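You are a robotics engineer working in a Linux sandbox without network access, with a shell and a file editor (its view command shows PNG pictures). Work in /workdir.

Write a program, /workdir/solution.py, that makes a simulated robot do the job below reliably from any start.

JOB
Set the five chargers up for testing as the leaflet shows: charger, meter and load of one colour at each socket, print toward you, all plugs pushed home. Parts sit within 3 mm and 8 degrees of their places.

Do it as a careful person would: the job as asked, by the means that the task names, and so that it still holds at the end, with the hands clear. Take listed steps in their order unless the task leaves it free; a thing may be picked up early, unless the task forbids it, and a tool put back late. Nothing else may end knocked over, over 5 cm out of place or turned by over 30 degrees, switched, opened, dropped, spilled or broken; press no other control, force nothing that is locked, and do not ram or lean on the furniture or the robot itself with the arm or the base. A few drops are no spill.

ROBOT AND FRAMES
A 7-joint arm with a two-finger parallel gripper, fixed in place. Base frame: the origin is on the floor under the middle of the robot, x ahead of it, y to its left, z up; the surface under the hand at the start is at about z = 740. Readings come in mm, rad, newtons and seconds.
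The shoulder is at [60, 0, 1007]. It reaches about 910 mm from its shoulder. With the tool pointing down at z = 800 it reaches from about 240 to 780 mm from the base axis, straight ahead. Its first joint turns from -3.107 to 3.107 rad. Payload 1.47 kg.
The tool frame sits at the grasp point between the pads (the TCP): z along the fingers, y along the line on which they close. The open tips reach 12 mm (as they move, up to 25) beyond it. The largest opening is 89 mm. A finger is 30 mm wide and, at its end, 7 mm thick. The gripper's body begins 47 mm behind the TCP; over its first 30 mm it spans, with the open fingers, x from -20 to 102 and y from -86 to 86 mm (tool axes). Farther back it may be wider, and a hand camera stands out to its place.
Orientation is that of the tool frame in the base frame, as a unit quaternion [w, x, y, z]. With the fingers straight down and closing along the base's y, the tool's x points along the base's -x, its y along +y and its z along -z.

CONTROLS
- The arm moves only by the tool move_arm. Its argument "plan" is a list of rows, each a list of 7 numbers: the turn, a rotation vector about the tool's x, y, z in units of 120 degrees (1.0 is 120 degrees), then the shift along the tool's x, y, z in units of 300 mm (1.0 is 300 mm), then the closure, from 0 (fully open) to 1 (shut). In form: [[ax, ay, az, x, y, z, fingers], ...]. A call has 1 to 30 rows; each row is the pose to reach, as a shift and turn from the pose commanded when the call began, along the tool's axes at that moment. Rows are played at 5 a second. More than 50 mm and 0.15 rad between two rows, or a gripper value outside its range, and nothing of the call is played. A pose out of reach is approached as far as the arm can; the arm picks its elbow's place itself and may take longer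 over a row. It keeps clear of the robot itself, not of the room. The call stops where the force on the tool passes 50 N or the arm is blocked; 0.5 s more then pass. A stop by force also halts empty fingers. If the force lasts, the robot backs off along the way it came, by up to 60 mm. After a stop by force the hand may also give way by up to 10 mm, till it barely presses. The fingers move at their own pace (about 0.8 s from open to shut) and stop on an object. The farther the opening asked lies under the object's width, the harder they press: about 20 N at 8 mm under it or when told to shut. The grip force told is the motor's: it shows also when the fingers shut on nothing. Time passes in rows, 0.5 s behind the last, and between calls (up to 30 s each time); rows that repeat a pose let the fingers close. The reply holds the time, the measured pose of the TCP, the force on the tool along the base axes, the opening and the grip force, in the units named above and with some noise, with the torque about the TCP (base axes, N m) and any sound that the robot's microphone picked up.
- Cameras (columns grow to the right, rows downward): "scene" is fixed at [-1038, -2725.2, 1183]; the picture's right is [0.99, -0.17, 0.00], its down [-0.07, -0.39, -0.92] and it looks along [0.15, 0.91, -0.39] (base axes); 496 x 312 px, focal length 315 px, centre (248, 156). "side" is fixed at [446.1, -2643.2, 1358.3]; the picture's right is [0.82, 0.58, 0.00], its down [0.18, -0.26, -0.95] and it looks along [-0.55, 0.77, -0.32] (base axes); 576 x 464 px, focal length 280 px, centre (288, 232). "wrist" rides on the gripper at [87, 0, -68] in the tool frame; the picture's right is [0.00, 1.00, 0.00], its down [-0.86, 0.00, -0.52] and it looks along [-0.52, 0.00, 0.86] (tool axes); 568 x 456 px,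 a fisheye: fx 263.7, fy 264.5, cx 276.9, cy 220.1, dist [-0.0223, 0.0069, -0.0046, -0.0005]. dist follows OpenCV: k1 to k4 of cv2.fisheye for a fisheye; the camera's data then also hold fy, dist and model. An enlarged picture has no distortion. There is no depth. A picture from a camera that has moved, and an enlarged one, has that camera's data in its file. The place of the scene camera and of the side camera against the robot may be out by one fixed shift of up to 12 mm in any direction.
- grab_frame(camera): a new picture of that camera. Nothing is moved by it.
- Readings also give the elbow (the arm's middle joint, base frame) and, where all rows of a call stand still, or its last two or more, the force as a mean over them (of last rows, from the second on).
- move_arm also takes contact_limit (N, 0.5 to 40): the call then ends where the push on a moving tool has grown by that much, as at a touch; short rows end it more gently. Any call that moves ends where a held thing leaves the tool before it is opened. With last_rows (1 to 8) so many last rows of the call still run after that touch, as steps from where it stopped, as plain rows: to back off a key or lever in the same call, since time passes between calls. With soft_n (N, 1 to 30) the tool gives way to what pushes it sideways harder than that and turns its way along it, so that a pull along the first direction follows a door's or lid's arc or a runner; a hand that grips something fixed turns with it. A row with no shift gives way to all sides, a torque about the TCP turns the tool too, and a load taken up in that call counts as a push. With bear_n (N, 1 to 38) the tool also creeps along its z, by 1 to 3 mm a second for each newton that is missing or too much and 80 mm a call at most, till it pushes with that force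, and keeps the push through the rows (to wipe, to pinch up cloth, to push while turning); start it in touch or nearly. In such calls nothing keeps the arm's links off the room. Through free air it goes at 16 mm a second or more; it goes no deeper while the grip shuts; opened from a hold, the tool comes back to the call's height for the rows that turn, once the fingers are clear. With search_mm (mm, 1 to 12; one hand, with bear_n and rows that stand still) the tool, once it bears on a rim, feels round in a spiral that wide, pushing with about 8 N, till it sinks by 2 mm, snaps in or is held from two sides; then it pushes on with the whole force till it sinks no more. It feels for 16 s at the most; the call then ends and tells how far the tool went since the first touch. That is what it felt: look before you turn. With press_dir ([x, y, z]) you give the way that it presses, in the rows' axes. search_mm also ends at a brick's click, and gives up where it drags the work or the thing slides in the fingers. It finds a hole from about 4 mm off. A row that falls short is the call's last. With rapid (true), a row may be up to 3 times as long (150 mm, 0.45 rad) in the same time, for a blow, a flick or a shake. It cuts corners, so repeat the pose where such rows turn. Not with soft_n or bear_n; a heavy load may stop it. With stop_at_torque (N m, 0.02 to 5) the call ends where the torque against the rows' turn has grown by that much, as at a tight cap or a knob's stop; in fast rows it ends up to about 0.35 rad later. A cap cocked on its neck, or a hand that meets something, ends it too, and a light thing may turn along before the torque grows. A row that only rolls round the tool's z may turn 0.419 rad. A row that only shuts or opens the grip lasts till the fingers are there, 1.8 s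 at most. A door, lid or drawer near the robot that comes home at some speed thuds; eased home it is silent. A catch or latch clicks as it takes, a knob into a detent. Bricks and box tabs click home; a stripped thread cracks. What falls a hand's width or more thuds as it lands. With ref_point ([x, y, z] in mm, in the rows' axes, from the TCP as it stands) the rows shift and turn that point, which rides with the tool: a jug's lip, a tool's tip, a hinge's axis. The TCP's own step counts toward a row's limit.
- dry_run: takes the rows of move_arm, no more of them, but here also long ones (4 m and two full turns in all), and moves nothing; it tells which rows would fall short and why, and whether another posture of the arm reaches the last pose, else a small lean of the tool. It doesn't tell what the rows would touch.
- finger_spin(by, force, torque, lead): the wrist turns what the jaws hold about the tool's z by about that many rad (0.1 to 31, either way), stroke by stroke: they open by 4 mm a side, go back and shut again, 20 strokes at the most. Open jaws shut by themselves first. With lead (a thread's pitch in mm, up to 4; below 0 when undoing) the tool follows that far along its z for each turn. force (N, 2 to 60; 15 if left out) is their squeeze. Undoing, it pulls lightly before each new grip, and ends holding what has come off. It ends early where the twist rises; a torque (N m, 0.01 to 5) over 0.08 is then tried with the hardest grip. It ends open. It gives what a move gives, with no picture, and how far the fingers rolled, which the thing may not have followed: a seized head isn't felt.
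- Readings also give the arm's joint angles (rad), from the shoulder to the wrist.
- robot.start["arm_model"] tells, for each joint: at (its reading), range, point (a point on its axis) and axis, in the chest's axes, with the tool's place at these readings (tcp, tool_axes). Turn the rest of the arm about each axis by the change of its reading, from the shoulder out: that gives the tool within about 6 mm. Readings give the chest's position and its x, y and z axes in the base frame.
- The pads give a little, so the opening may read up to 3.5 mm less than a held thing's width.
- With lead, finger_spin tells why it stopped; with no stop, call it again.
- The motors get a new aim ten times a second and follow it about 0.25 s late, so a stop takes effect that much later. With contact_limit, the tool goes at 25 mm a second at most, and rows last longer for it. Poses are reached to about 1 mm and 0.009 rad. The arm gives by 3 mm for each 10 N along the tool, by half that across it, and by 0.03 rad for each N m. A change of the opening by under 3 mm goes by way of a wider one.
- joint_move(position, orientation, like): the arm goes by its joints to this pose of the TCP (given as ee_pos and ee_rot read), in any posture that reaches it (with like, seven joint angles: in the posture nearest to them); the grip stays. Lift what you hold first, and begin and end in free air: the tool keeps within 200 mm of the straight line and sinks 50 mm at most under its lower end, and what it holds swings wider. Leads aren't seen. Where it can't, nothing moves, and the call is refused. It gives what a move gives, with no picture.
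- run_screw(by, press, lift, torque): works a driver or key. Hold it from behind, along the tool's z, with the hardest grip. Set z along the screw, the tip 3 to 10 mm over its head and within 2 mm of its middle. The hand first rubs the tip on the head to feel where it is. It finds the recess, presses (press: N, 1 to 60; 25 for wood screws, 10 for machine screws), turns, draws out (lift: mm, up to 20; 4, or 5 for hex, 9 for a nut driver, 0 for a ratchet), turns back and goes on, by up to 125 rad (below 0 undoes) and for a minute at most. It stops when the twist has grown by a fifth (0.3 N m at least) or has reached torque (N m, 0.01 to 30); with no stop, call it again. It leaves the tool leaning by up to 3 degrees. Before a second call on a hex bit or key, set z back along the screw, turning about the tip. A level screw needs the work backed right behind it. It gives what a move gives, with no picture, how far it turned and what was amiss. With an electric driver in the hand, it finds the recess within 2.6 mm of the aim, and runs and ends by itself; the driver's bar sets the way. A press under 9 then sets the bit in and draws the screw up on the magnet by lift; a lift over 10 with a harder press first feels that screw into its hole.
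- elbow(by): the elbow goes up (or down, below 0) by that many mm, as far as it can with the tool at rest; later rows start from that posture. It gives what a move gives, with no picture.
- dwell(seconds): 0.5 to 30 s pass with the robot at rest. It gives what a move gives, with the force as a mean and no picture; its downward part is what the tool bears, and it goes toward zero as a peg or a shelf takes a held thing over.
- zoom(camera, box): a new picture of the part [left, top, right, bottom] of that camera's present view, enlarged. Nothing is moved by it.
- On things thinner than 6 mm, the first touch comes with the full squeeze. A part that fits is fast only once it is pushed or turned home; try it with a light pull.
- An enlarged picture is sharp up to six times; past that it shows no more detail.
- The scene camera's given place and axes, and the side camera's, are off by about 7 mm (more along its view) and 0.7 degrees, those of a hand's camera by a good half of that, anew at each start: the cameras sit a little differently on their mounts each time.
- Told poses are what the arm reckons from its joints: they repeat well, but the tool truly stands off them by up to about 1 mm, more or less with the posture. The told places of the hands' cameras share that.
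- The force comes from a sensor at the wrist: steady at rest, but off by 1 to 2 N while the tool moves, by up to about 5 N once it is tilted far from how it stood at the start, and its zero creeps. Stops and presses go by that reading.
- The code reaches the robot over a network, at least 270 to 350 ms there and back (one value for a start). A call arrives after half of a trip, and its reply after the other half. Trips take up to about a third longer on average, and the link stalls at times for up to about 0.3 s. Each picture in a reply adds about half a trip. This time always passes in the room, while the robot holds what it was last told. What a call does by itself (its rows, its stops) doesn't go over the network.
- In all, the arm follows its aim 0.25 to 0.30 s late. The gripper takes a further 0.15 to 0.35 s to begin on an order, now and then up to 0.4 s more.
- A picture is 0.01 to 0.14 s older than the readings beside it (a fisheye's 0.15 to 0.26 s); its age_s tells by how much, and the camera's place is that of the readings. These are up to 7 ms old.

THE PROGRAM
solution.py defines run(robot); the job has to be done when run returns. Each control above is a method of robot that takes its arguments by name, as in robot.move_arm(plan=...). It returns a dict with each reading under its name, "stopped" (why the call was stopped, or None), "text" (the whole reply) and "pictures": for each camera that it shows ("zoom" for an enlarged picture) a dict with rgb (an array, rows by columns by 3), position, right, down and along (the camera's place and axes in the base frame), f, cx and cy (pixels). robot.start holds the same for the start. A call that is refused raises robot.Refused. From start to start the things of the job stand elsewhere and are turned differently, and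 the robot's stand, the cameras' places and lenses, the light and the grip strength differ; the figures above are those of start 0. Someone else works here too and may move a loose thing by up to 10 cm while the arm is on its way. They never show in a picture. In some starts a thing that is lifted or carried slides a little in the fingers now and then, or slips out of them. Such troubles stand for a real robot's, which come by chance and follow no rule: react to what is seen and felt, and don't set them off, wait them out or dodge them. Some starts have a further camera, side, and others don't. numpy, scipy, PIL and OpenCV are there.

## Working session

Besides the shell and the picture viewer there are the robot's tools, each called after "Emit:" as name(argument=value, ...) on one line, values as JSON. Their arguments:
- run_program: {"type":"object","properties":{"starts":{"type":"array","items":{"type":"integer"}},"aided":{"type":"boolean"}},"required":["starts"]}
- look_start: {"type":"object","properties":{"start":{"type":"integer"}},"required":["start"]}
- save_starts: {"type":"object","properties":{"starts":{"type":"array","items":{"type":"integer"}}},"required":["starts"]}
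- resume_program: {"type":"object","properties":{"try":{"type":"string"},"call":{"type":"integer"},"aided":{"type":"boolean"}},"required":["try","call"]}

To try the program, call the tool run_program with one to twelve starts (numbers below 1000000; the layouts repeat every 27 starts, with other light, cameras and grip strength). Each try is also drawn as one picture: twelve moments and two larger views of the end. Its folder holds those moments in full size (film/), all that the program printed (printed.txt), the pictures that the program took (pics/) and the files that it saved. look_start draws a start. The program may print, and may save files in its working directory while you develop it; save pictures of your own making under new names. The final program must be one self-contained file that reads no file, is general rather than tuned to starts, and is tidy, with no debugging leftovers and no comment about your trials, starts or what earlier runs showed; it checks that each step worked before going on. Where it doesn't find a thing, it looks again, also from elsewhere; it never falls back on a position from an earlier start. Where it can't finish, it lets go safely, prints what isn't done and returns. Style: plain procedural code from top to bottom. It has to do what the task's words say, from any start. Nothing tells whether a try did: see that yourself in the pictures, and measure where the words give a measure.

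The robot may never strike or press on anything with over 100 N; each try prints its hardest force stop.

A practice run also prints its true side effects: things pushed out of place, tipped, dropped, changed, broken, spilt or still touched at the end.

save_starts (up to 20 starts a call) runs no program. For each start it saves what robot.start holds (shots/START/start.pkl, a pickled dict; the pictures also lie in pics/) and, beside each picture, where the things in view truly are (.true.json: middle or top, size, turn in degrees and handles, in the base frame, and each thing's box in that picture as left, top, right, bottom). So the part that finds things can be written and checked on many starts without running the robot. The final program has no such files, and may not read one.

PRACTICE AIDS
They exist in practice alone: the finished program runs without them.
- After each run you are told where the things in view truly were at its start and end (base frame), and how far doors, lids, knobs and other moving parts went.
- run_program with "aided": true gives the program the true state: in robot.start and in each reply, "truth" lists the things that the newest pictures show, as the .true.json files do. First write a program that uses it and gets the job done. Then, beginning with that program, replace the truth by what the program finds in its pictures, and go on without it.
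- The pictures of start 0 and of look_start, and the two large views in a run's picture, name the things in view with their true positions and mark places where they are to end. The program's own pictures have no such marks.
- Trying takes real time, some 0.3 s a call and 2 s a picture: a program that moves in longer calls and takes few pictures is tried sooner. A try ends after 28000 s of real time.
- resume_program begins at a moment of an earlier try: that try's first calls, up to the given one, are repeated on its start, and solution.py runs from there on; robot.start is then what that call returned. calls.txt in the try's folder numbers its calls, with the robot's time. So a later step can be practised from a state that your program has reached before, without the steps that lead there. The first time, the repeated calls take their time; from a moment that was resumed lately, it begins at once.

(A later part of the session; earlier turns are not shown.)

```bash
cd /workdir && cat src/c_arm.py src/d_cam.py
```

```text
# ---------------------------------------------------------------- the arm

FULL_OPENING = 88.8
TIGHTEST_ELBOW = 2.85
CLUTTER_HEIGHT = 62.0
ELBOW_ROOM = 25.0
TOOL_DOWN = np.diag([-1.0, 1.0, -1.0])
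EYE = np.array([87.0, 0.0, -68.0])
GAZE = unit(np.array([-0.5173, 0.0, 0.8558]))
MOUNT = pose(EYE, np.column_stack([Y, np.cross(GAZE, Y), GAZE]))
PALM = boxes((-25, 25, -51, 51, -85, -46), (-36, 36, -51, 51, -150, -85), (-57, -33, -18, 18, -120, -77),
             (-42, 42, -52, 42, -290, -150))
CAMERA = boxes((74, 110, -17, 17, -102, -64), (30, 80, -8, 8, -130, -88))


def fingertip(opening):
    """How far the tips reach beyond the TCP; the fingers swing on an arc."""
    return -34.5 + np.sqrt(59.6 ** 2 - (opening / 2 - 7.0) ** 2)


def fingers(opening):
    tip, side = fingertip(opening), opening / 2
    spans = [(16, 0, 7, -39, 0), (9, 7, 14, -48, -8), (14, 3, 19, -62, -38), (8, 14, 30, -72, -44),
             (8, 28, 45, -95, -58)]
    return boxes(*[(-x, x, s * (side + y0), s * (side + y1), tip + z0, tip + z1)
                   for x, y0, y1, z0, z1 in spans for s in (-1, 1)])


def hand(opening):
    return joined(fingers(opening), PALM, CAMERA)


def forward(w, q):
    """Tool poses, joint points and joint axes at joint angles q (n by 7)."""
    T, points, axes = pose(np.tile(w.chest, (len(q), 1))), [], []
    for point, axis, angle in zip(w.arm['point'], unit(w.arm['axis']), (q - w.arm['at']).T):
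        points.append(T[:, :3, :3] @ point + T[:, :3, 3])
        axes.append(T[:, :3, :3] @ axis)
        R = spin(axis, angle)
        T = T @ pose(point - R @ point, R)
    return T @ pose(w.arm['tcp'], w.arm['tool_axes'].T), np.stack(points, 1), np.stack(axes, 1)


def angle_about(axis, a, b):
    return np.arctan2(dot(axis, np.cross(a, b)), dot(a, b) - dot(a, axis) * dot(b, axis))


def angles_giving(axis, a, b, value):
    """The two turns of a about the axis after which its product with b has the value (nan if none)."""
    fixed = dot(a, axis) * dot(b, axis)
    cosine = (value - fixed) / (np.hypot(dot(a, b) - fixed, dot(axis, np.cross(a, b))) + 1e-12)
    spread = np.arccos(np.where(np.abs(cosine) <= 1, cosine, np.nan))
    return angle_about(axis, a, b) + np.stack([spread, -spread])


def postures(w, tool):
    """All joint angles that reach a tool pose, in closed form for a sweep of the last joint."""
    p, k, (low, high) = w.arm['point'], unit(w.arm['axis']), w.arm['range'].T
    whole = shifted(tool, -w.chest) @ inverse(pose(w.arm['tcp'], w.arm['tool_axes'].T))
    q7 = np.linspace(low[6], high[6], 160) - w.arm['at'][6]
    undo = spin(k[6], -q7)
    R6, reach = whole[:3, :3] @ undo, apply(whole, undo @ (p[5] - p[6]) + p[6]) - p[0]
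    fore, upper = p[5] - p[3], p[0] - p[3]
    q4 = angles_giving(k[3], fore, upper, (fore @ fore + upper @ upper - dot(reach, reach)) / 2)[1]
    R4, out = spin(k[3], q4), unit(reach)
    folded = unit(R4 @ fore - upper)
    R3 = spin(unit(np.cross(folded, out)), np.arccos(np.clip(dot(folded, out), -1, 1)))
    R3 = spin(out, angles_giving(out, R3 @ R4 @ k[4], R6 @ k[5], k[4] @ k[5])) @ R3
    q2 = angles_giving(k[1], k[2], k[0], R3 @ k[2] @ k[0])
    q1 = angle_about(k[0], spin(k[1], q2) @ k[2], R3 @ k[2])
    q3 = angle_about(k[2], k[1], spin(k[1], -q2) @ spin(k[0], -q1) @ R3 @ k[1])
    rest = np.swapaxes(R3 @ R4, -1, -2) @ R6
    q5 = angle_about(k[4], k[5], rest @ k[5])
    q6 = angle_about(k[5], k[4], spin(k[4], -q5) @ rest @ k[4])
    q = np.stack(np.broadcast_arrays(q1, q2, q3, q4, q5, q6, q7), -1).reshape(-1, 7) + w.arm['at']
    q = (q + np.pi) % (2 * np.pi) - np.pi
    return q[((q > low + 0.08) & (q < high - 0.08)).all(1) & (q[:, 3] < TIGHTEST_ELBOW)]


def best_posture(w, tools, room):
    """Joint angles for the first of some tool poses, from which the others follow by small changes; or None."""
    tools = tools.reshape(-1, 4, 4)
    q = postures(w, tools[0])
    if not len(q):
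        return None
    points = forward(w, q)[1]
    swivel = angle_about(unit(points[:, 5] - w.shoulder), Z, points[:, 3] - w.shoulder)
    margin = np.minimum(q - w.arm['range'][:, 0], w.arm['range'][:, 1] - q)
    cost = (swivel ** 2 + 8 * (np.maximum(0.45 - margin, 0) ** 2).sum(1) + 0.08 * np.abs(q[:, [2, 4]]).sum(1)
            + 0.04 * np.abs(q - w.joints).sum(1))
    order = np.argsort(cost)
    q = q[order[np.abs(swivel[order]) < 1.4][:60]]
    q = first = q[links_clear(w, q, room)] if len(q) else q
    for tool in tools[1:]:
        others = postures(w, tool)
        if not len(others) or not len(q):
            return None
        change = np.abs(q[:, None] - others).max(2)
        q = others[change.argmin(1)]
        good = (change.min(1) < 0.7) & links_clear(w, q, room)
        q, first = q[good], first[good]
    return first[0] if len(first) else None


def links_clear(w, q, room):
    """Whether the arm keeps off the room, and the hand off the arm, at joint angles q."""
    T, points, axes = forward(w, q)
    elbow, wrist = points[:, 3], points[:, 5]
    bend = wrist - 343 * axes[:, 4]
    share = np.linspace(0, 1, 6)[:, None, None]
    upper = np.swapaxes(w.shoulder + share * (elbow - w.shoulder), 0, 1)
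    fore = np.swapaxes(bend + share * (wrist - bend), 0, 1)
    base = np.broadcast_to(w.shoulder - np.outer([80, 160, 240], Z), (len(q), 3, 3))
    off_room = point_gaps(np.concatenate([upper[:, 3:], fore], 1), room).min((1, 2)) > 68
    body = apply(inverse(T), np.concatenate([base, upper, fore[:, :4]], 1))
    off_hand = point_gaps(body, hand(FULL_OPENING)).min((1, 2)) > 58
    folded = np.linalg.norm(wrist[:, None] - np.concatenate([base, upper[:, :2]], 1), axis=2).min(1) < 135
    return off_room & off_hand & ~folded


def note(w, reply):
    """Keep the readings of a reply."""
    a, b, c, d = reply['ee_rot']
    w.tool = pose(reply['ee_pos'], Rotation.from_quat([b, c, d, a]).as_matrix())
    w.joints, w.force = np.array(reply['joint angles']), np.array(reply['force'])
    w.opening, w.squeeze, w.reply = reply['width'], reply['gripper_force'], reply
    return reply


def rows_to(w, target, pace, rest):
    step = inverse(w.tool) @ target
    shift, twist = step[:3, 3], rotation_vector(step[:3, :3])
    count = max(1, np.ceil(np.linalg.norm(shift) / pace), np.ceil(np.linalg.norm(twist) / 0.1))
    count = int(min(count, 30 - rest))
    shares = [i / count for i in range(1, count + 1)] + [1.0] * rest
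    return [[*map(float, twist * s / np.radians(120)), *map(float, shift * s / 300), w.closure] for s in shares]


def move(w, target, pace=15.0, rest=2, **options):
    """Move the tool along a straight line. Returns why it was stopped, or None."""
    stopped = note(w, w.robot.move_arm(plan=rows_to(w, target, pace, rest), **options))['stopped']
    if w.held and (w.opening < w.width - 4 or 'left the tool' in (stopped or '')):
        raise Trouble(f'the {name(w.held)} slipped out of the fingers')
    return stopped


def reach(w, target, within):
    """Move the tool to a pose in free air, stopping at any touch, and correct what it falls short by."""
    for _ in range(3):
        stopped = move(w, target, contact_limit=5.0)
        distance, angle = apart(w.tool, target)
        if stopped:
            raise Trouble(f'a move was stopped: {stopped}')
        if distance < within and angle < within:
            return
    if distance > within + 2 or angle > within + 2:
        raise Trouble(f'the arm fell short by {distance:.0f} mm and {angle:.0f} degrees')


def set_opening(w, opening):
    w.closure = float(np.clip(1 - opening / FULL_OPENING, 0, 1))
    move(w, w.tool, rest=3)


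def backed(tool, distance):
    return tool @ pose([0, 0, -distance])


def carried_shape(w):
    shape = hand(max(w.opening, 0))
    return joined(shape, placed(w.grip, KINDS[w.held.kind].solid)) if w.held else shape


def gaps_at(w, q, room):
    return clearance(forward(w, q.reshape(-1, 7))[0], carried_shape(w), room)


def swing_is_clear(w, start, end, room, margin):
    """Whether a swing of the joints keeps the hand off the room, and near the straight line as the arm demands."""
    q = start + np.linspace(0, 1, int(np.abs(end - start).max() / 0.03) + 3)[:, None] * (end - start)
    path = forward(w, q)[0][:, :3, 3]
    bulge = np.linalg.norm(np.cross(path - path[0], unit(path[-1] - path[0])), axis=1).max()
    return (bulge < 170 and path[:, 2].min() > min(path[0, 2], path[-1, 2]) - 40
            and gaps_at(w, q, room).min() > margin and links_clear(w, q[1:-1], obstacles(w)).all())


def swing(w, q):
    """Go by the joints to a posture. Tells whether the arm took the order."""
    tool = forward(w, q[None])[0][0]
    b, c, d, a = Rotation.from_matrix(tool[:3, :3]).as_quat()
    try:
        reply = note(w, w.robot.joint_move(position=tool[:3, 3].tolist(), like=q.tolist(),
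                                           orientation=[float(v) for v in (a, b, c, d)]))
    except w.robot.Refused as refusal:
        log('refused', refusal, w.joints.round(2), q.round(2))
        return False
    if reply['stopped']:
        raise Trouble(f"a move was stopped: {reply['stopped']}")
    return True


def open_air(w):
    """The room, with a layer over the table for the things that may be lying there unseen."""
    return joined(obstacles(w), placed(pose([0, 0, w.table + CLUTTER_HEIGHT]), TABLE))


def ways_up(w, q):
    """The postures in the open air to which the arm can rise from q: straight up, or drawn in over the robot."""
    tool, points, _ = forward(w, q[None])
    ups = [q]
    for height in (50.0, 100.0, 160.0):
        others = postures(w, raised(tool[0], height))
        ups += [others[np.abs(others - q).max(1).argmin()]] if len(others) else []
    wrist = points[0, 5] - w.shoulder
    high = np.array([np.arctan2(wrist[1], wrist[0]), -0.3, 0.0, 1.85, 0.0, 1.55, q[6]])
    ups += [q + 0.4 * (high - q), high]
    margin = min(10, gaps_at(w, q, obstacles(w))[0] - 2)
    return [up for up in ups if gaps_at(w, up, open_air(w))[0] > ELBOW_ROOM + 1
            and (up is q or swing_is_clear(w, q, up, obstacles(w), margin))]


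def routes(w, q):
    """The clear ways to a posture, lowest first, each as a list of postures to swing to."""
    room, ups, downs = open_air(w), ways_up(w, w.joints), ways_up(w, q)
    if not ups:
        raise Trouble('the hand is hemmed in')
    for a, b in sorted(itertools.product(range(len(ups)), range(len(downs))), key=lambda pair: (max(pair), sum(pair))):
        up, down = ups[a], downs[b]
        for pieces in (1, 2, 4):
            stops = [up + (down - up) * i / pieces for i in range(pieces + 1)]
            if all(swing_is_clear(w, p, r, room, ELBOW_ROOM) for p, r in zip(stops, stops[1:])):
                yield stops[up is w.joints:] + [q] * (down is not q)


def travel(w, q):
    """Bring the arm to a posture through the open air. Tells whether it got there."""
    for refusals in range(3):
        route = next(itertools.islice(routes(w, q), refusals, None), None)
        if route is None:
            break
        if all(swing(w, stop) for stop in route):
            return True
    return False

# ---------------------------------------------------------------- pictures

def view_of(w, picture):
    """A picture with the poses of the tool and of the camera, as it truly sits on its mount."""
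    U, _, V = np.linalg.svd(np.column_stack([picture['right'], picture['down'], picture['along']]))
    tool = pose(w.tool[:3, 3], U @ V @ MOUNT[:3, :3].T)
    return SimpleNamespace(rgb=picture['rgb'].astype(np.float32), tool=tool, camera=tool @ w.mount,
                           opening=w.opening, dist=picture.get('dist'), joints=w.joints,
                           f=np.array([picture['f'], picture.get('fy', picture['f'])]),
                           centre=np.array([picture['cx'], picture['cy']]) - 0.5)


def project(view, points):
    local = (points - view.camera[:3, 3]) @ view.camera[:3, :3]
    if view.dist is None:
        return view.centre + view.f * local[..., :2] / np.maximum(local[..., 2:], 1)
    radius = np.linalg.norm(local[..., :2], axis=-1, keepdims=True) + 1e-9
    angle = np.minimum(np.arctan2(radius, local[..., 2:]), 1.5)
    bent = angle * np.polyval([*view.dist[::-1], 1], angle ** 2)
    return view.centre + view.f * bent * local[..., :2] / radius


def sample(image, pixels):
    """Image values at pixel positions of any shape; zero outside the image."""
    flat = pixels.reshape(-1, 2).astype(np.float32)
    grid = np.vstack([flat, np.zeros((-len(flat) % 256, 2), np.float32)]).reshape(-1, 256, 2)
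    values = cv2.remap(image, grid, None, cv2.INTER_LINEAR).reshape(-1, *image.shape[2:])
    return values[:len(flat)].reshape(*pixels.shape[:-1], *image.shape[2:])


def hand_in(view):
    return placed(view.tool, joined(fingers(view.opening), PALM))


def wide_view(w):
    w.wide = view_of(w, w.robot.grab_frame(camera='wrist')['pictures']['wrist'])
    return w.wide


def close_view(w, point, radius):
    """An enlarged picture of what lies within a radius of a point."""
    lens = SimpleNamespace(**{**vars(w.wide), 'camera': w.tool @ w.mount})
    middle = project(lens, np.asarray(point, float))
    half = np.clip(w.wide.f[0] * np.arctan2(radius, np.linalg.norm(point - lens.camera[:3, 3])), 40, 150)
    middle = np.clip(middle, half, np.array(w.wide.rgb.shape[1::-1]) - half)
    box = [int(v) for v in (*(middle - half), *(middle + half))]
    return view_of(w, w.robot.zoom(camera='wrist', box=box)['pictures']['zoom'])


def looking_pose(point, distance, heading, slant, roll=0.0):
    """The tool pose whose camera looks at a point, slanted from straight down toward a heading (degrees)."""
    lean = np.degrees(np.arctan2(-GAZE[0], GAZE[2]))
    R = turn(Z, heading) @ turn(Y, -slant) @ turn(Z, roll) @ TOOL_DOWN @ turn(Y, lean)
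    return pose(point - R @ (distance * GAZE + EYE), R)


def bearing(w, point):
    return np.degrees(np.arctan2(point[1] - w.shoulder[1], point[0] - w.shoulder[0]))


def heading_of(frame):
    return np.degrees(np.arctan2(frame[1, 0], frame[0, 0]))


def visit(w, point, distance, heading, slant):
    """Bring the camera to rest where it sees a point along a direction. Tells whether that could be done."""
    room, options = obstacles(w), []
    for roll in (0, 35, -35, 70, -70, 110, -110):
        tool = looking_pose(point, distance, heading, slant, roll)
        if clearance(tool, carried_shape(w), open_air(w))[0] > ELBOW_ROOM + 2:
            q = best_posture(w, tool, room)
            if q is not None:
                options.append((np.abs(q - w.joints).max() + 0.3 * abs(q[2]) + abs(roll) / 200, len(options), q))
    if not any(travel(w, q) for _, _, q in sorted(options)[:2]):
        return False
    note(w, w.robot.dwell(seconds=0.5))
    return True


def map_of(view, frame, xs, ys, height):
    """The picture laid out on a level plane, rows along the frame's x and columns along its y."""
    grid = np.stack(np.broadcast_arrays(xs[:, None], ys[None], height), -1)
    return sample(view.rgb, project(view, apply(frame, grid)))


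# ---------------------------------------------------------------- finding the strip

def ring_response(plan, grain):
    """How much a map looks like a bright socket ring on a dark ground, at each place."""
    light = np.log(plan.max(2) + 12)
    reach = int(28 / grain)
    radius = grain * np.hypot(*np.mgrid[-reach:reach + 1, -reach:reach + 1])

    def mean(middle, half):
        kernel = np.clip((half - np.abs(radius - middle)) / grain + 0.5, 0, 1).astype(np.float32)
        return cv2.filter2D(light, -1, kernel / kernel.sum())

    return mean(RING_RADIUS, 1.2) - np.maximum(mean(RING_RADIUS - 5, 2), mean(RING_RADIUS + 5, 1.5))


def spot_strip(w, view):
    """The fixture's frame from one wide picture, and how clearly its five rings show."""
    grain = 1.5
    xs, ys = [view.camera[i, 3] + np.arange(-450, 450, grain) for i in (0, 1)]
    response = ring_response(map_of(view, pose(), xs, ys, w.table + STRIP_TOP), grain)
    response = np.clip(ndimage.maximum_filter(response, 3), 0, 0.4)
    best = (0, None)
    for heading in np.arange(0, 180, 1.0):
        across = turn(Z, heading)[:2, 1]
        total = sum(np.sqrt(np.roll(response, tuple(np.rint(-y * across / grain).astype(int)), (0, 1)))
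                    for y in SOCKETS)
        i, j = np.unravel_index(total.argmax(), total.shape)
        if total[i, j] > best[0]:
            away = turn(Z, heading)[:2, 0] @ [xs[i], ys[j]] > 0
            best = (total[i, j], pose([xs[i], ys[j], w.table], turn(Z, heading + (0 if away else 180))))
    return best[1], (best[0] / len(SOCKETS)) ** 2


def ring_pixels(w, view, leeway):
    """The sockets that a view shows whole, as (index, pixel of the ring's middle)."""
    grain, found = 0.25, []
    span = np.arange(-28 - leeway, 28.01 + leeway, grain)
    for index, y in enumerate(SOCKETS):
        rim = apply(w.fixture, [0, y, STRIP_TOP] + turn(Z, np.arange(0, 360, 30.0)) @ X * (RING_RADIUS + 7))
        pixels = project(view, rim)
        if (pixels.min() < 0 or pixels.max() > len(view.rgb)
                or hidden(view.camera[:3, 3], rim, hand_in(view)).any()):
            continue
        margin = int(28 / grain)
        response = ring_response(map_of(view, w.fixture, span, span + y, STRIP_TOP), grain)
        response = response[margin:-margin, margin:-margin]
        if response.max() > 0.15:
            peak = np.array(ndimage.center_of_mass(np.maximum(response - 0.8 * response.max(), 0)))
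            middle = [*(peak * grain - leeway + [0, y]), STRIP_TOP]
            found.append((index, project(view, apply(w.fixture, middle))))
    return found


def calibrate(w, sightings):
    """Fit the camera's seat on its mount and the fixture's frame to the rings seen from several sides."""
    first = w.fixture

    def unpack(p):
        return MOUNT @ nudge([*p[:3], *p[3:6] / 200]), first @ nudge([*p[6:9], 0, 0, p[9] / 200])

    def misfit(p):
        mount, fixture = unpack(p)
        errors = [p[:3] / 25, p[3:6] / 10]
        for view, rings in sightings:
            view.camera = view.tool @ mount
            for index, pixel in rings:
                middle = apply(fixture, [0, SOCKETS[index], STRIP_TOP])
                errors.append((project(view, middle) - pixel) / view.f * np.linalg.norm(middle - view.camera[:3, 3]))
        return np.concatenate(errors)

    fit = least_squares(misfit, np.zeros(10), loss='soft_l1', f_scale=0.5)
    w.mount, w.fixture = unpack(fit.x)
    w.table = w.fixture[2, 3]
    return np.sqrt(np.mean(misfit(fit.x)[6:] ** 2))


def find_strip(w):
    """Find the strip from high up, then measure it and the camera from close by. Returns the close pictures."""
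    ahead = bearing(w, w.tool[:3, 3])
    for offset in (0, -30, 30, -60, 60, -90, 90):
        w.fixture = None
        spot = w.shoulder * [1, 1, 0] + turn(Z, ahead + offset) @ [500, 0, w.table + STRIP_TOP]
        if not visit(w, spot, 380, ahead + offset, 15):
            continue
        frame, clearness = spot_strip(w, wide_view(w))
        if clearness < 0.15:
            continue
        if visit(w, apply(frame, STRIP_TOP * Z), 350, heading_of(frame) + offset / 4, 15):
            frame = spot_strip(w, wide_view(w))[0]
        w.fixture, sightings = frame, []
        for y, side, slant, distance in ((0, 0, 22, 230), (90, 15, 45, 300), (60, 80, 42, 210), (0, 90, 3, 200),
                                         (0, 150, 25, 200), (0, -150, 20, 320), (0, -90, 3, 300),
                                         (-60, -80, 42, 300), (-90, -15, 45, 210), (0, -25, 8, 220)):
            spot = apply(w.fixture, [0, y, STRIP_TOP])
            if visit(w, spot, distance, heading_of(frame) + side, slant):
                view = close_view(w, spot, 125)
                sightings.append((view, ring_pixels(w, view, 16)))
        if sum(len(rings) > 1 for _, rings in sightings) >= 5:
            calibrate(w, sightings)
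            sightings = [(view, ring_pixels(w, view, 3)) for view, _ in sightings]
            error = calibrate(w, sightings)
            log('calibration', round(error, 2), len(sightings), (inverse(MOUNT) @ w.mount)[:3, 3].round(1), w.table)
            if error < 1.0 and len({index for _, rings in sightings for index, _ in rings}) == len(SOCKETS):
                return sightings
    raise Trouble('the strip was not found')
```

```bash
cd /workdir && cat src/g_plan.py src/z_main.py
```

```text
# ---------------------------------------------------------------- planning the moves

STAND_OFF = 60.0
STEEPEST = 66.0
CEILINGS = (0.8, 3.6, 5.5, 8.0, 16.0)
PLACES = {'goal': SimpleNamespace(cost=0.0, lean_weight=1.6, onward=()),
          'holder': SimpleNamespace(cost=1.5, lean_weight=0.6, onward=('goal',)),
          'flat': SimpleNamespace(cost=1.5, lean_weight=0.4, onward=('goal', 'holder'))}


@functools.cache
def grasps_of(kind):
    """The ways to hold a part, in families of one width and opening: tool poses in the part's frame, with costs."""
    model, families = KINDS[kind], []
    for zone, axis in itertools.product(range(len(model.body[0])), range(3)):
        centre, half, closing = model.body[0][zone, :3, 3], model.body[1][zone], np.eye(3)[axis]
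        u, v = np.delete(np.eye(3), axis, 0)
        face = np.array([a * u + b * v for a in np.arange(0.5 - half @ u, half @ u)
                         for b in np.arange(0.5 - half @ v, half @ v)])
        spots = np.array(list(itertools.product(range(-18, 19, 6), [0], np.arange(-22, 23, 2.0))))
        tools, costs, headings = [], [], []
        for heading, (sign, angle) in enumerate(itertools.product((1, -1), range(0, 360, 10))):
            ahead = turn(closing, angle) @ v
            R = np.column_stack([np.cross(sign * closing, ahead), sign * closing, ahead])
            local = face @ R - spots[:, None]
            touch = (np.abs(local[..., 0]) < 15) & (local[..., 2] < -0.5) & (local[..., 2] > -37)
            area = touch.sum(1)
            middle = centre + touch @ face / np.maximum(area, 1)[:, None]
            cost = (3 * (1 - ramp(area, 60, min(520, 0.9 * len(face)))) ** 2 + 0.06 * np.hypot(*middle.T[:2])
                    + 0.01 * np.abs(middle[:, 2] - 0.6 * model.height) + 0.02 * np.abs(spots[:, 0]) + 0.5 * (axis > 0))
            tools.append(pose(centre + (spots - fingertip(2 * half[axis]) * Z) @ R.T, R)[area > 70])
            costs.append(cost[area > 70])
            headings.append(np.full(len(costs[-1]), heading))
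        tools, costs, headings = map(np.concatenate, (tools, costs, headings))
        rest = tuple(np.delete(array, zone, 0) for array in model.solid)
        free = ((clearance(tools, hand(2 * half[axis]), rest, 1) > 0.45)
                & (clearance(tools, PALM, model.solid, 9) > 8))
        families += [SimpleNamespace(width=2 * half[axis], opening=2 * half[axis] + slack, tools=tools[free],
                                     costs=costs[free] + extra, headings=headings[free])
                     for slack, extra in ((14, 0.0), (7, 0.8)) if free.any()]
    return families


def swept(shape, distance):
    """Boxes of the hand, drawn out backward along the tool."""
    return shifted(shape[0], -distance / 2 * Z), shape[1] + distance / 2 * Z


def with_hand_cost(cost, tools, family, room, lean_weight, ceiling):
    """Costs raised by each tool pose's lean and nearness to the room; infinite over the ceiling or without room."""
    lean = np.degrees(np.arccos(np.clip(-tools[:, 2, 2], -1, 1)))
    cost = cost + np.where(lean < STEEPEST, lean_weight * (lean / 60) ** 2, np.inf)
    for shape, least, roomy in ((fingers(family.width), 1.3, 3.0), (swept(fingers(family.opening), STAND_OFF), 1.3, 4.0),
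                                (swept(joined(PALM, CAMERA), STAND_OFF), 6.0, 16.0)):
        alive = cost < ceiling
        gaps = clearance(tools[alive], shape, room, roomy)
        cost[alive] += np.where(gaps < least, np.inf, 0.5 * ((roomy - gaps) / (roomy - least)) ** 2)
    return np.where(cost < ceiling, cost, np.inf)


def cheapest(costs, labels, count):
    """The indices of the cheapest few finite entries of each label."""
    order = np.lexsort((costs, labels))
    rank = np.arange(len(order)) - np.searchsorted(labels[order], labels[order])
    return order[(rank < count) & np.isfinite(costs[order])]


def goal_of(w, part):
    below = sum(KINDS[kind].height for kind in itertools.takewhile(lambda kind: kind != part.kind, KINDS))
    return w.fixture @ pose([0, w.sockets[part.colour], STRIP_TOP + below], FACING)


def stack_of(w, colour):
    return [w.parts[kind, colour] for kind in KINDS]


def is_due(w, part):
    """Whether a part's turn has come: all parts of the earlier kinds are in."""
    earlier = list(KINDS)[:list(KINDS).index(part.kind)]
    return not part.done and all(other.done for other in w.parts.values() if other.kind in earlier)


def is_seated(w, part):
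    """Whether a part stands at its goal with the plug entered, home or not."""
    if part.pose is None:
        return False
    goal = goal_of(w, part)
    x, y, z = (inverse(goal) @ part.pose)[:3, 3]
    return np.hypot(x, y) < 4 and z < KINDS[part.kind].plug - 3 and apart(goal, part.pose)[1] < 10


def free_spots(w, part):
    """A few points on the board that have room all round."""
    room, spots = obstacles(w, part), []
    points = apply(w.fixture, list(itertools.product(range(-170, 71, 10), range(-360, 361, 10), [BOARD_TOP])))
    space = point_gaps(points, (room[0][2:], room[1][2:])).min(1)
    merit = np.minimum(space, 60) - 0.06 * np.abs(np.linalg.norm((points - w.shoulder)[:, :2], axis=1) - 470)
    for index in np.argsort(-merit):
        if space[index] > 42 and len(spots) < 4 and all(np.linalg.norm(points[index] - s) > 90 for s in spots):
            spots.append(points[index])
    return spots


def places_for(w, part, T, sort):
    """Poses at which a part, now at T, may be put: its 'goal', the free 'holder's, or free spots to lie 'flat'."""
    model = KINDS[part.kind]
    if sort == 'goal':
        return goal_of(w, part)[None]
    if sort == 'holder':
        kinds = ['charger'] if part.kind == 'charger' else ['meter', 'load']
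        poses = [w.fixture @ pose([x, y, HOLDER_SIZE[kind][2]], turn(Z, heading))
                 for kind in kinds for x, y in HOLDERS[kind] for heading in (-90, 90)]
        room = joined(placed(w.fixture, w.leaflet), *loose_shapes(w, part))
        poses = [P for P in poses if clearance(P, model.solid, room)[0] > 4 and (w.held or apart(P, T)[0] > 10)]
    else:
        lying = [w.fixture[:3, :3] @ turn(Z, heading) @ turn(X, roll) for heading in range(0, 360, 30) for roll in (90, -90)]
        poses = [pose(spot + model.body[1][0, 1] * Z - R @ Z * (model.height - model.plug) / 2, R)
                 for spot in free_spots(w, part) for R in lying]
    return np.array(poses)


def posture_to_take(w, tool, room):
    return best_posture(w, np.array([backed(tool, STAND_OFF), tool, raised(tool, STAND_OFF)]), room)


def posture_to_put(w, tool, room):
    return best_posture(w, np.array([raised(tool, STAND_OFF), tool, backed(tool, STAND_OFF)]), room)


def best_move(w, part, T, sorts, ceiling, held=None):
    """The cheapest grasp and place with which a part at T gets on toward its goal; or None.

    A place other than the goal counts only if the part can go on from there, with the whole cost under the ceiling.
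    `held` is a family of just the grasp that has been made.
    """
    room, options = obstacles(w, part), []
    places = {sort: places_for(w, part, T, sort) for sort in sorts if PLACES[sort].cost < ceiling}
    for family in [held] if held else grasps_of(part.kind):
        costs = family.costs + part.failures * 0.4 * w.dice.random(72)[family.headings]
        costs = costs if held else with_hand_cost(costs, T @ family.tools, family, room, 0.5, ceiling)
        keep = cheapest(costs, family.headings, 14)
        for sort, poses in places.items():
            if len(poses) and len(keep):
                effort = PLACES[sort].cost + (sort != 'goal') * np.linalg.norm(poses[:, :3, 3] - T[:3, 3], axis=1) / 900
                effort += 0.2 * (poses[:, 2, 1] > 0.5)
                total = with_hand_cost((effort[:, None] + costs[keep]).ravel(),
                                       (poses[:, None] @ family.tools[keep]).reshape(-1, 4, 4),
                                       family, room, PLACES[sort].lean_weight, ceiling).reshape(len(poses), -1)
                options += [(row[i], family, keep[i], sort, n) for n, row in enumerate(total)
                            for i in cheapest(row, family.headings[keep], 1)]
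    out_of_reach, dead_ends = set(), set()
    for cost, family, index, sort, n in sorted(options, key=lambda option: option[0]):
        grasp, place, key = family.tools[index], places[sort][n], (id(family), family.headings[index])
        if key in out_of_reach or (sort, n) in dead_ends or len(dead_ends) > 3 * ceiling:
            continue
        if not held and posture_to_take(w, T @ grasp, room) is None:
            out_of_reach.add(key)
        elif posture_to_put(w, place @ grasp, room) is not None:
            onward, left = PLACES[sort].onward, ceiling - cost
            if not onward or any(best_move(w, part, place, onward, top) for top in sorted({min(0.8, left), left})):
                return SimpleNamespace(part=part, cost=cost, family=family, grasp=grasp, sort=sort, place=place)
            dead_ends.add((sort, n))
    return None


def lying_on(w, part):
    """The other parts that would be lifted along with a part."""
    above = raised(part.pose, np.array([8.0, 20.0, 35.0, 50.0]))
    return [other for other in w.parts.values() if other is not part and other.pose is not None and not other.done
            and clearance(above, KINDS[part.kind].solid, placed(other.pose, KINDS[other.kind].solid)).min() < -2.5]


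def next_move(w, due):
    """A move that brings one of the parts that are due on, or else one that clears a neighbour out of its way."""
    due = sorted(due, key=lambda part: (part.failures, -part.moves))
    for ceiling, part in itertools.product(CEILINGS, due):
        for sorts in [('goal', 'holder')] + [('flat',)] * (ceiling > 5):
            plan = None if lying_on(w, part) else best_move(w, part, part.pose, sorts, ceiling)
            if plan:
                return plan
    for part in due:
        others = [other for other in w.parts.values() if other.pose is not None and not other.done and other is not part]
        others = sorted(others, key=lambda other: np.linalg.norm(middle_of(other) - middle_of(part)))
        for other in lying_on(w, part) or [other for other in others[:3] if other.moves < 3]:
            plan = best_move(w, other, other.pose, ('holder', 'flat'), CEILINGS[-1])
            if plan:
                return plan
    return None


# ---------------------------------------------------------------- the job

def new_world(robot):
    start = robot.start
    w = SimpleNamespace(robot=robot, arm={key: np.array(value) for key, value in start['arm_model'].items()},
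                        chest=np.array(start['chest position']), mount=MOUNT, table=740.0, fixture=None,
                        closure=0.0, held=None, grip=None, width=None, retreat=None, plan=None, stalls=0,
                        inspections=0, setbacks=0, idle_force=np.zeros(3),
                        leaflet=leaflet_shape(pose([105, 0, 0]), 380), dice=np.random.default_rng(0))
    w.parts = {(kind, colour): SimpleNamespace(kind=kind, colour=colour, pose=None, last_seen=None, done=False,
                                               moves=0, failures=0) for kind in KINDS for colour in COLOURS}
    w.shoulder = w.chest + w.arm['point'][0]
    note(w, start)
    w.wide = view_of(w, start['pictures']['wrist'])
    return w


def search_all_over(w):
    """Look for the missing parts from new directions: over the board first, then over the table round it."""
    for middles in (WHOLE_BOARD, SURROUNDS[:3], SURROUNDS[3:]):
        if missing_parts(w):
            set_opening(w, FULL_OPENING)
            take_stock(w, survey(w, middles, w.dice.uniform(-25, 25) + np.array([-100, 0, 100])))


def find_lost(w):
    """Look for the parts that have got lost: round where they were last, then all over."""
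    lost = [part for part in missing_parts(w) if part.last_seen is not None]
    for part in lost:
        point, part.last_seen = part.last_seen, None
        if part.pose is None:
            set_opening(w, FULL_OPENING)
            take_stock(w, survey(w, [apply(inverse(w.fixture), point)[:2]], (-100, 0, 100)))
        if part.pose is None:
            examine(w, point)
    if any(part.pose is None for part in lost):
        search_all_over(w)


def get_bearings(w):
    """Find the strip, the leaflet and the parts."""
    sightings = find_strip(w)
    views = survey(w, WHOLE_BOARD)
    w.grey = board_grey(w, views)
    w.sockets, w.leaflet = socket_colours(w, sightings), find_leaflet(w, views)
    take_stock(w, views)
    search_all_over(w)


def step(w):
    """Do the next thing that the job needs. Tells whether there is more to do."""
    if w.held:
        support = [part for part in stack_of(w, w.held.colour) if part.done][-1:]
        if w.setbacks > 3:
            set_down(w)
        else:
            w.plan = carry(w, w.plan)
            if w.setbacks and support and w.plan.sort == 'goal':
                second_look(w, support[0])
            put(w, w.plan)
        return True
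    w.plan, w.setbacks = None, 0
    find_lost(w)
    due = [part for part in w.parts.values() if is_due(w, part)]
    if not due:
        w.inspections += 1
        inspect(w, 1.5 if w.inspections == 1 else 2.8)
        return w.inspections < 4 and not all(part.done for part in w.parts.values())
    due = [part for part in due if part.pose is not None and part.failures < 10]
    seated = [part for part in due if is_seated(w, part)]
    if seated:
        w.plan = SimpleNamespace(part=seated[0])
        press_home(w, seated[0].colour)
        return True
    w.plan = plan = next_move(w, due)
    if w.plan:
        log(round(w.reply['t']), name(plan.part), '->', plan.sort, 'cost %.1f' % plan.cost, plan.family.width, plan.family.opening,
            [round(np.degrees(np.arccos(np.clip(-(T @ plan.grasp)[2, 2], -1, 1)))) for T in (plan.part.pose, plan.place)])
        take(w, w.plan)
        return True
    w.stalls += 1
    log('stalled', [name(part) for part in due])
    for part in due:
        lose(w, part)
    if not due:
        search_all_over(w)
    return w.stalls < 4


def recover(w):
    """After a step that failed, note it and get the hand into free air."""
    w.setbacks += 1
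    if w.plan:
        w.plan.part.failures += 1
    if w.held and w.opening < w.width - 4:
        lose(w, w.held)
        w.held = None
    target, w.retreat = raised(w.tool, 30) if w.retreat is None else w.retreat, None
    note(w, w.robot.move_arm(plan=rows_to(w, target, 15.0, 2)))


def attempt(w, action):
    """Run an action; where it fails, tell why, recover and return None."""
    try:
        return action(w) or False
    except Trouble as trouble:
        print(f'Setback: {trouble}.')
        recover(w)
        return None


def run(robot):
    w = new_world(robot)
    if any(attempt(w, get_bearings) is not None for _ in range(3)):
        for _ in range(150):
            if attempt(w, step) is False:
                break
    if w.held:
        attempt(w, set_down)
    attempt(w, lambda w: travel(w, ways_up(w, w.joints)[-1]))
    undone = [name(part) for part in w.parts.values() if not part.done]
    print(f"Not done: {', '.join(undone)}." if undone else 'All five stacks are set up.')
```

```bash
cd /workdir && cat src/h_act.py; cat dev.py; cat exp_head.py
```

```text
# ---------------------------------------------------------------- handling the parts

IN_HAND_PUSH = 12.0
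TIP_HALF = 7.0


def lose(w, part):
    """Forget where a part is, so that it will be looked for."""
    part.last_seen = middle_of(part, w.tool @ w.grip if part is w.held else part.pose)
    part.pose, part.done = None, False


def second_look(w, part):
    """From close by, make sure that a part is still where it was seen. Returns its refined pose."""
    note(w, w.robot.dwell(seconds=0.5))
    view, room = close_view(w, middle_of(part), 50), obstacles(w, part)
    room = joined(room, placed(w.tool @ w.grip, KINDS[w.held.kind].solid)) if w.held else room
    T, found, expected = fit_edges([view], KINDS[part.kind], part.pose, room, stiffness=np.full(6, 3.0))
    distance, angle = apart(T, part.pose)
    log('  second look', round(found / max(expected, 1), 2), expected, round(distance, 1), round(angle, 1), 'ink', round(print_side(w, [view], part, T), 1))
    if found < 0.45 * max(expected, 30) or distance > 4 or angle > 6:
        lose(w, part)
        raise Trouble(f'the {name(part)} is not where it was')
    return T


def take(w, plan):
    """Grasp a part as planned and lift it."""
    part, family = plan.part, plan.family
    set_opening(w, family.opening)
    if not travel(w, posture_to_take(w, part.pose @ plan.grasp, obstacles(w, part))):
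        raise Trouble(f'there is no clear way to the {name(part)}')
    part.pose = second_look(w, part)
    tool = part.pose @ plan.grasp
    try:
        reach(w, backed(tool, 45), 1.0)
        w.retreat = w.tool
        reach(w, tool, 1.0)
        miss = (inverse(tool) @ w.tool)[:3, 3] * [1, 0, 1]
        set_opening(w, 0)
        if abs(w.opening - family.width) > 2.5:
            raise Trouble(f'the grip on the {name(part)} is {w.opening:.1f} mm wide, not {family.width:.0f}')
    except Trouble:
        lose(w, part)
        set_opening(w, family.opening)
        raise
    log('  gripped', round(w.opening, 1), round(w.squeeze), w.force.round(1))
    w.held, w.grip, w.width, w.retreat = part, shifted(inverse(plan.grasp), -miss), family.width, None
    part.moves += 1
    stopped = move(w, raised(w.tool, 25), contact_limit=12.0) or move(w, raised(w.tool, STAND_OFF - 25))
    if stopped:
        raise Trouble(f'lifting the {name(part)} was stopped: {stopped}')


def check_grip(w):
    """Measure how the part sits in the fingers. Tells whether that is about as it was thought to be."""
    part, model, room = w.held, KINDS[w.held.kind], obstacles(w)
    view = close_view(w, middle_of(part, w.tool @ w.grip), 45)
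    closing = np.abs(w.grip[1, :3]).round()
    stiffness = np.r_[np.full(3, 0.2), np.where(closing, 0.2, 1000)]

    def judged(T):
        T, found, expected = fit_edges([view], model, T, room, stiffness=stiffness)
        return found / max(expected, 40), inverse(view.tool) @ T

    fit, grip = judged(view.tool @ w.grip)
    if fit < 0.7:
        freedom, middle = np.r_[1 - closing, closing], pose([0, 0, model.height / 2])
        steps = w.dice.normal(size=(200, 6)) * np.repeat([7, 0.25], 3) * freedom
        poses = climb(w, [evidence(w, view, part, middle_of(part, view.tool @ w.grip))], model,
                      view.tool @ w.grip @ middle @ nudge(steps) @ inverse(middle), [(40, 3, 0.1), (24, 1, 0.05)], freedom)
        fit, grip = max([(fit + 0.04, grip)] + [judged(T) for T in poses], key=lambda entry: entry[0])
    step = inverse(w.grip) @ grip
    log('  in hand', round(fit, 2), step[:3, 3].round(2), np.degrees(rotation_vector(step[:3, :3])).round(1),
        'ink', round(print_side(w, [view], part, view.tool @ grip), 1))
    grip[1, 3] = w.grip[1, 3]
    step, (distance, angle) = inverse(w.grip) @ grip, apart(grip, w.grip)
    slid = fit > 0.4 and (distance > 2 or angle > 2.5)
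    trust = 1.0 if slid else 0.7 * ramp(fit, 0.6, 0.95)
    w.grip = w.grip @ nudge(trust * np.r_[step[:3, 3], rotation_vector(step[:3, :3])])
    return not slid


def carry(w, plan):
    """Bring the held part over its place, choosing another place where the grip no longer suits. Returns the plan."""
    part = w.held
    for _ in range(5):
        room, tool = obstacles(w), plan.place @ inverse(w.grip)
        held = SimpleNamespace(width=w.width, opening=plan.family.opening, tools=inverse(w.grip)[None],
                               costs=np.zeros(1), headings=np.zeros(1, int))
        sorts = [sort for sort in PLACES if sort != 'goal' or is_due(w, part)]
        fits = (clearance(tool, fingers(w.width), room)[0] > 0.3 and clearance(tool, fingers(held.opening), room)[0] > 0
                and clearance(tool, joined(PALM, CAMERA), room)[0] > 3 and plan.sort in sorts)
        q = posture_to_put(w, tool, room) if fits else None
        if q is None:
            plan = next(filter(None, (best_move(w, part, w.tool @ w.grip, [sort], CEILINGS[-1], held)
                                      for sort in sorts)), None)
            if plan is None:
                break
            continue
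        if not travel(w, q):
            break
        reach(w, raised(tool, KINDS[part.kind].plug + 18), 1.5)
        if check_grip(w):
            return plan
        reach(w, raised(w.tool, 25), 2.0)
    raise Trouble(f'the {name(part)} could not be brought to a place')


def height_over(w, place):
    return (w.tool @ w.grip)[2, 3] - place[2, 3]


def press(w, force, **options):
    """Push straight down with a force, giving way sideways. Tells whether a plug was heard to snap in."""
    options = options or {'soft_n': float(2 + np.hypot(*w.idle_force[:2]))}
    move(w, w.tool, rest=8, bear_n=float(np.clip(force + w.idle_force[2], 1, 38)),
         press_dir=(w.tool[:3, :3].T @ -Z).tolist(), **options)
    log('   press', force, options, w.force.round(1), np.round(w.reply['moment'], 2), 'snap' in w.reply['text'], round(w.reply['t']))
    return 'snap' in w.reply['text']


def ease_off(w):
    """Take the push off the tool without dragging it sideways. Tells whether a plug snapped in meanwhile."""
    return w.force[2] - w.idle_force[2] > 3.5 and press(w, 1.5)


def insert(w, place, home):
    """Lower the held part's plug into a socket or a holder, and push it on if asked. Tells whether it snapped in."""
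    model = KINDS[w.held.kind]
    reach(w, raised(place @ inverse(w.grip), model.plug + 3), 0.35)
    w.idle_force = w.force
    stopped = move(w, raised(w.tool, (4.5 if home else -1) - height_over(w, place)), pace=3.0, contact_limit=7.0)
    log('  lowered', (inverse(place) @ w.tool @ w.grip)[:3, 3].round(1), w.force.round(1), bool(stopped), 'idle', w.idle_force)
    snapped = 'snap' in w.reply['text']
    if height_over(w, place) > model.plug - 3:
        snapped = press(w, 10.0, search_mm=3.0)
        log('  searched', snapped, (inverse(place) @ w.tool @ w.grip)[:3, 3].round(1))
    if home and not snapped and height_over(w, place) < model.plug - 3:
        snapped = press(w, IN_HAND_PUSH)
        log('  pushed', snapped, (inverse(place) @ w.tool @ w.grip)[:3, 3].round(1), round(apart(place, w.tool @ w.grip)[1], 1))
    snapped = ease_off(w) or snapped
    if home and not snapped:
        check_grip(w)
    if not -5 < height_over(w, place) < model.plug - 3:
        raise Trouble(f'the plug of the {name(w.held)} did not go in')
    return snapped and height_over(w, place) < 2


def release(w, opening):
    """Open the fingers and draw them back."""
    w.held = None
    set_opening(w, opening)
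    reach(w, backed(w.tool, STAND_OFF), 3.0)


def put(w, plan):
    """Put the held part in its place and let go."""
    part = w.held
    if plan.sort == 'flat':
        reach(w, raised(plan.place @ inverse(w.grip), 4), 0.5)
        move(w, raised(w.tool, -6), pace=2.0, contact_limit=3.0)
    else:
        part.done = insert(w, plan.place, plan.sort == 'goal')
    part.pose = plan.place
    release(w, plan.family.opening)


def set_down(w):
    """Lower the held part onto a free spot just as it is held, and let go."""
    for spot in free_spots(w, w.held):
        tool = pose(spot + 100 * Z, turn(Z, bearing(w, spot)) @ TOOL_DOWN)
        q = best_posture(w, raised(tool, np.array([0.0, -70.0])), obstacles(w))
        if q is not None and travel(w, q):
            break
    move(w, raised(w.tool, w.table - w.tool[2, 3]), contact_limit=3.0)
    lose(w, w.held)
    release(w, w.width + 10)


def pressing_stance(w, part):
    """For a push on a part's top: the posture over it, the tool's pose, and the point of the tips that touches."""
    room, top = obstacles(w, part), apply(goal_of(w, part), KINDS[part.kind].height * Z)
    for lean in (0, 12, -12, 24, -24):
        tip, options = np.array([0, TIP_HALF * np.sign(lean), fingertip(0)]), []
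        for heading in range(0, 360, 45):
            R = w.fixture[:3, :3] @ turn(Z, heading) @ TOOL_DOWN @ turn(X, lean)
            tool = pose(top - R @ tip, R)
            q = best_posture(w, raised(tool, np.array([STAND_OFF, 0])), room)
            if q is not None and clearance(raised(tool, 6), swept(hand(0), STAND_OFF), room)[0] > 5:
                options.append((np.abs(q - w.joints).max() + abs(q[2]), heading, q, tool))
        if options:
            return *min(options)[2:], tip
    raise Trouble(f'the top of the {name(part)} is out of reach')


def press_home(w, colour):
    """Push a stack down with the shut fingertips, and feel by its height that its plugs are home."""
    stack = list(itertools.takewhile(lambda part: is_seated(w, part), stack_of(w, colour)))
    q, tool, tip = pressing_stance(w, stack[-1])
    set_opening(w, 0)
    if not travel(w, q):
        raise Trouble(f'there is no clear way to the {name(stack[-1])}')
    reach(w, raised(tool, KINDS[stack[-1].kind].plug + 3), 1.0)
    snapped, w.idle_force = False, w.force
    if move(w, raised(tool, -4), pace=3.0, contact_limit=4.0):
        log('  touched', (apply(w.tool, tip) - apply(tool, tip)).round(1), w.force.round(1))
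        snapped = press(w, max(KINDS[part.kind].push for part in stack if not part.done))
    snapped = ease_off(w) or snapped
    height = (apply(w.tool, tip) - apply(tool, tip))[2]
    log('  pressed', colour, snapped, (apply(w.tool, tip) - apply(tool, tip)).round(1), w.force.round(1))
    reach(w, raised(w.tool, STAND_OFF), 3.0)
    home = -3 < height < (2.0 if snapped else 1.0)
    for part in stack:
        if home:
            part.pose, part.done = goal_of(w, part), True
        elif not part.done:
            part.failures += 1
            lose(w, part)


def inspect(w, tolerance):
    """Look at each stack from two sides; a part that isn't seen at its goal is no longer done."""
    set_opening(w, FULL_OPENING)
    views = {colour: [] for colour in sorted(COLOURS, key=w.sockets.get)}
    for side, colour in itertools.product((25, -25, 155, -155, 60, -60), views):
        point = middle_of(w.parts['meter', colour])
        if len(views[colour]) < 2 and any(visit(w, point, 240, heading_of(w.fixture) + side, slant)
                                          for slant in (55, 42, 30)):
            views[colour].append(close_view(w, point, 80))
    for part in list(w.parts.values()):
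        goal = goal_of(w, part)
        T, found, expected = fit_edges(views[part.colour], KINDS[part.kind], goal, obstacles(w, part),
                                       (4.0, 2.4, 1.6, 1.0, 0.6), np.full(6, 1.0))
        (x, y, z), angle = (inverse(goal) @ T)[:3, 3], apart(T, goal)[1]
        log('inspected', name(part), len(views[part.colour]), round(found / max(expected, 1), 2), expected, (inverse(goal) @ T)[:3, 3].round(1), round(angle, 1), 'ink', round(print_side(w, views[part.colour], part, T), 1))
        if found < 0.45 * expected:
            lose(w, part)
        elif z > tolerance or np.hypot(x, y) > 2 + tolerance or angle > 3 * tolerance:
            part.pose, part.done = T, False
"""Development harness: traces calls, and (aided) true movements."""
import sys; sys.path.insert(0,'/workdir')
import time,pickle,re,resource,traceback
import numpy as np
class Abort(Exception): pass
class Proxy:
    limit=2600
    def __init__(s,robot,log,watch):
        s.r,s.log,s.start,s.Refused=robot,log,robot.start,robot.Refused
        s.aided='truth' in robot.start; s.true={}; s.n=0; s.watch=watch
        s.tr=open('trace.txt','w'); s.seen(robot.start,quiet=True)
    def seen(s,reply,quiet=False):
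        for t in reply.get('truth') or []:
            if not isinstance(t,dict) or 'centre' not in t: continue
            old=s.true.get(t['name']); new=(*t['centre'],t.get('yaw',0),t.get('tilt',0))
            if old and not quiet and (np.abs(np.subtract(old[:3],new[:3])).max()>0.9 or abs((old[3]-new[3]+180)%360-180)>1.5 or abs(old[4]-new[4])>1.5):
                print('      TRUE',t['name'],old,'->',new,file=s.tr,flush=True)
                s.true[t['name']]=new
            if not old: s.true[t['name']]=new
    def __getattr__(s,name):
        f=getattr(s.r,name)
        def call(**kw):
            args={k:v for k,v in kw.items() if k not in('plan','position','orientation','like','press_dir')}
            if 'plan' in kw: args['rows']=len(kw['plan']); args['to']=[round(v*300,1) for v in kw['plan'][-1][3:6]]+[round(kw['plan'][-1][6],2)]
            if 'like' in kw: args['like']=np.round(kw['like'],2).tolist()
            try: r=f(**kw)
            except s.Refused as e:
                print('   REFUSED',name,args,e,file=s.tr,flush=True); raise
            s.n+=1
            heard=re.search(r'heard.*',r['text'])
            print(s.n,r.get('t'),name,args,r.get('ee_pos'),r.get('ee_rot'),r.get('joint angles') if name=='joint_move' else '',r.get('force'),r.get('width'),(r.get('stopped') or '')[:70],heard.group(0) if heard else '',file=s.tr,flush=True)
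            s.seen(r)
            if (r.get('t') or 0)>s.limit: raise Abort('time')
            if s.aided and s.watch(name):
                s.n+=1; s.seen(s.r.grab_frame(camera='scene'))
            return r
        return call
def harness(robot,main=None,setbacks=6,watch=lambda w,name:False):
    import sol
    t0=time.time(); keep={}; old=sol.new_world
    lines=open('log.txt','w')
    def log(*a):
        print(*a,file=lines,flush=True); print('#',*a,file=proxy.tr,flush=True)
    def nw(r):
        keep['w']=old(r); return keep['w']
    proxy=Proxy(robot,log,lambda name:watch(keep.get('w'),name))
    sol.new_world,sol.log=nw,log
    count=[0]
    def pr(*a):
        log('PRINT',*a); print(' '.join(map(str,a))[:150]); count[0]+=1
        if count[0]>setbacks: raise Abort('setbacks')
    sol.print=pr
    try: (main or sol.run)(proxy)
    except Abort as e: log('ABORT',e); print('ABORT',e)
    except Exception: log(traceback.format_exc()); raise
    finally:
        print('real',round(time.time()-t0),'cpu',round(time.process_time()),'MB',resource.getrusage(resource.RUSAGE_SELF).ru_maxrss//1024)
        if 'w' in keep:
            w=keep['w']; w.robot=None; w.reply={k:v for k,v in w.reply.items() if k!='pictures'}
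            try: pickle.dump(w,open('w.pkl','wb'))
            except Exception as e: print(e)
import sys; sys.path.insert(0,'/workdir')
import dev,lay,sol,pickle
from sol import *
def setup(robot,kind,above,width):
    global w,p,goal
    w=lay.layout('018_start21'); w.robot=robot
    for k in KINDS:
        if k==kind: break
        w.parts[k,'white'].pose=goal_of(w,w.parts[k,'white']); w.parts[k,'white'].done=True
    p=w.parts[kind,'white']; w.closure=1.0; w.held=p; goal=goal_of(w,p)
    note(w,robot.dwell(seconds=0.5)); w.idle_force=np.array([0,-0.2,0.1])
    w.width=width; w.grip=inverse(w.tool)@raised(goal,above)
    return w,p,goal
def heard(): return w.reply['text'].partition('heard')[2].partition('\n')[0][:30]
def show(tag): print(tag,(inverse(goal)@w.tool@w.grip)[:3,3].round(1),w.force.round(1),np.round(w.reply['moment'],2),heard())
def bear(f,soft=1.0,way=-Z):
    move(w,w.tool,rest=6,bear_n=float(max(1,f+w.idle_force[2])),**({'soft_n':soft} if soft else {}),press_dir=(w.tool[:3,:3].T@way).tolist()); show(f' bear {f} {soft}')
def pulls(limits=(2.,3.5,5.,7.,10.,14.)):
    for limit in limits:
        s=move(w,raised(w.tool,limit*0.9+3),pace=0.7,contact_limit=limit); show(f'pull {limit} {bool(s)}')
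        if not s or 'pop' in heard(): break
def seat(forces=(3,4.5,6,9)):
    move(w,raised(w.tool,-height_over(w,goal)-1),pace=1.0,contact_limit=2.0); show('touch')
    for f in forces:
        if 'snap' in heard(): break
        bear(f)
    bear(1)
def truth(): print([(t['name'][6:],t['centre'],t['tilt']) for t in w.robot.grab_frame(camera='wrist')['truth'] if 'white' in t['name']])
```

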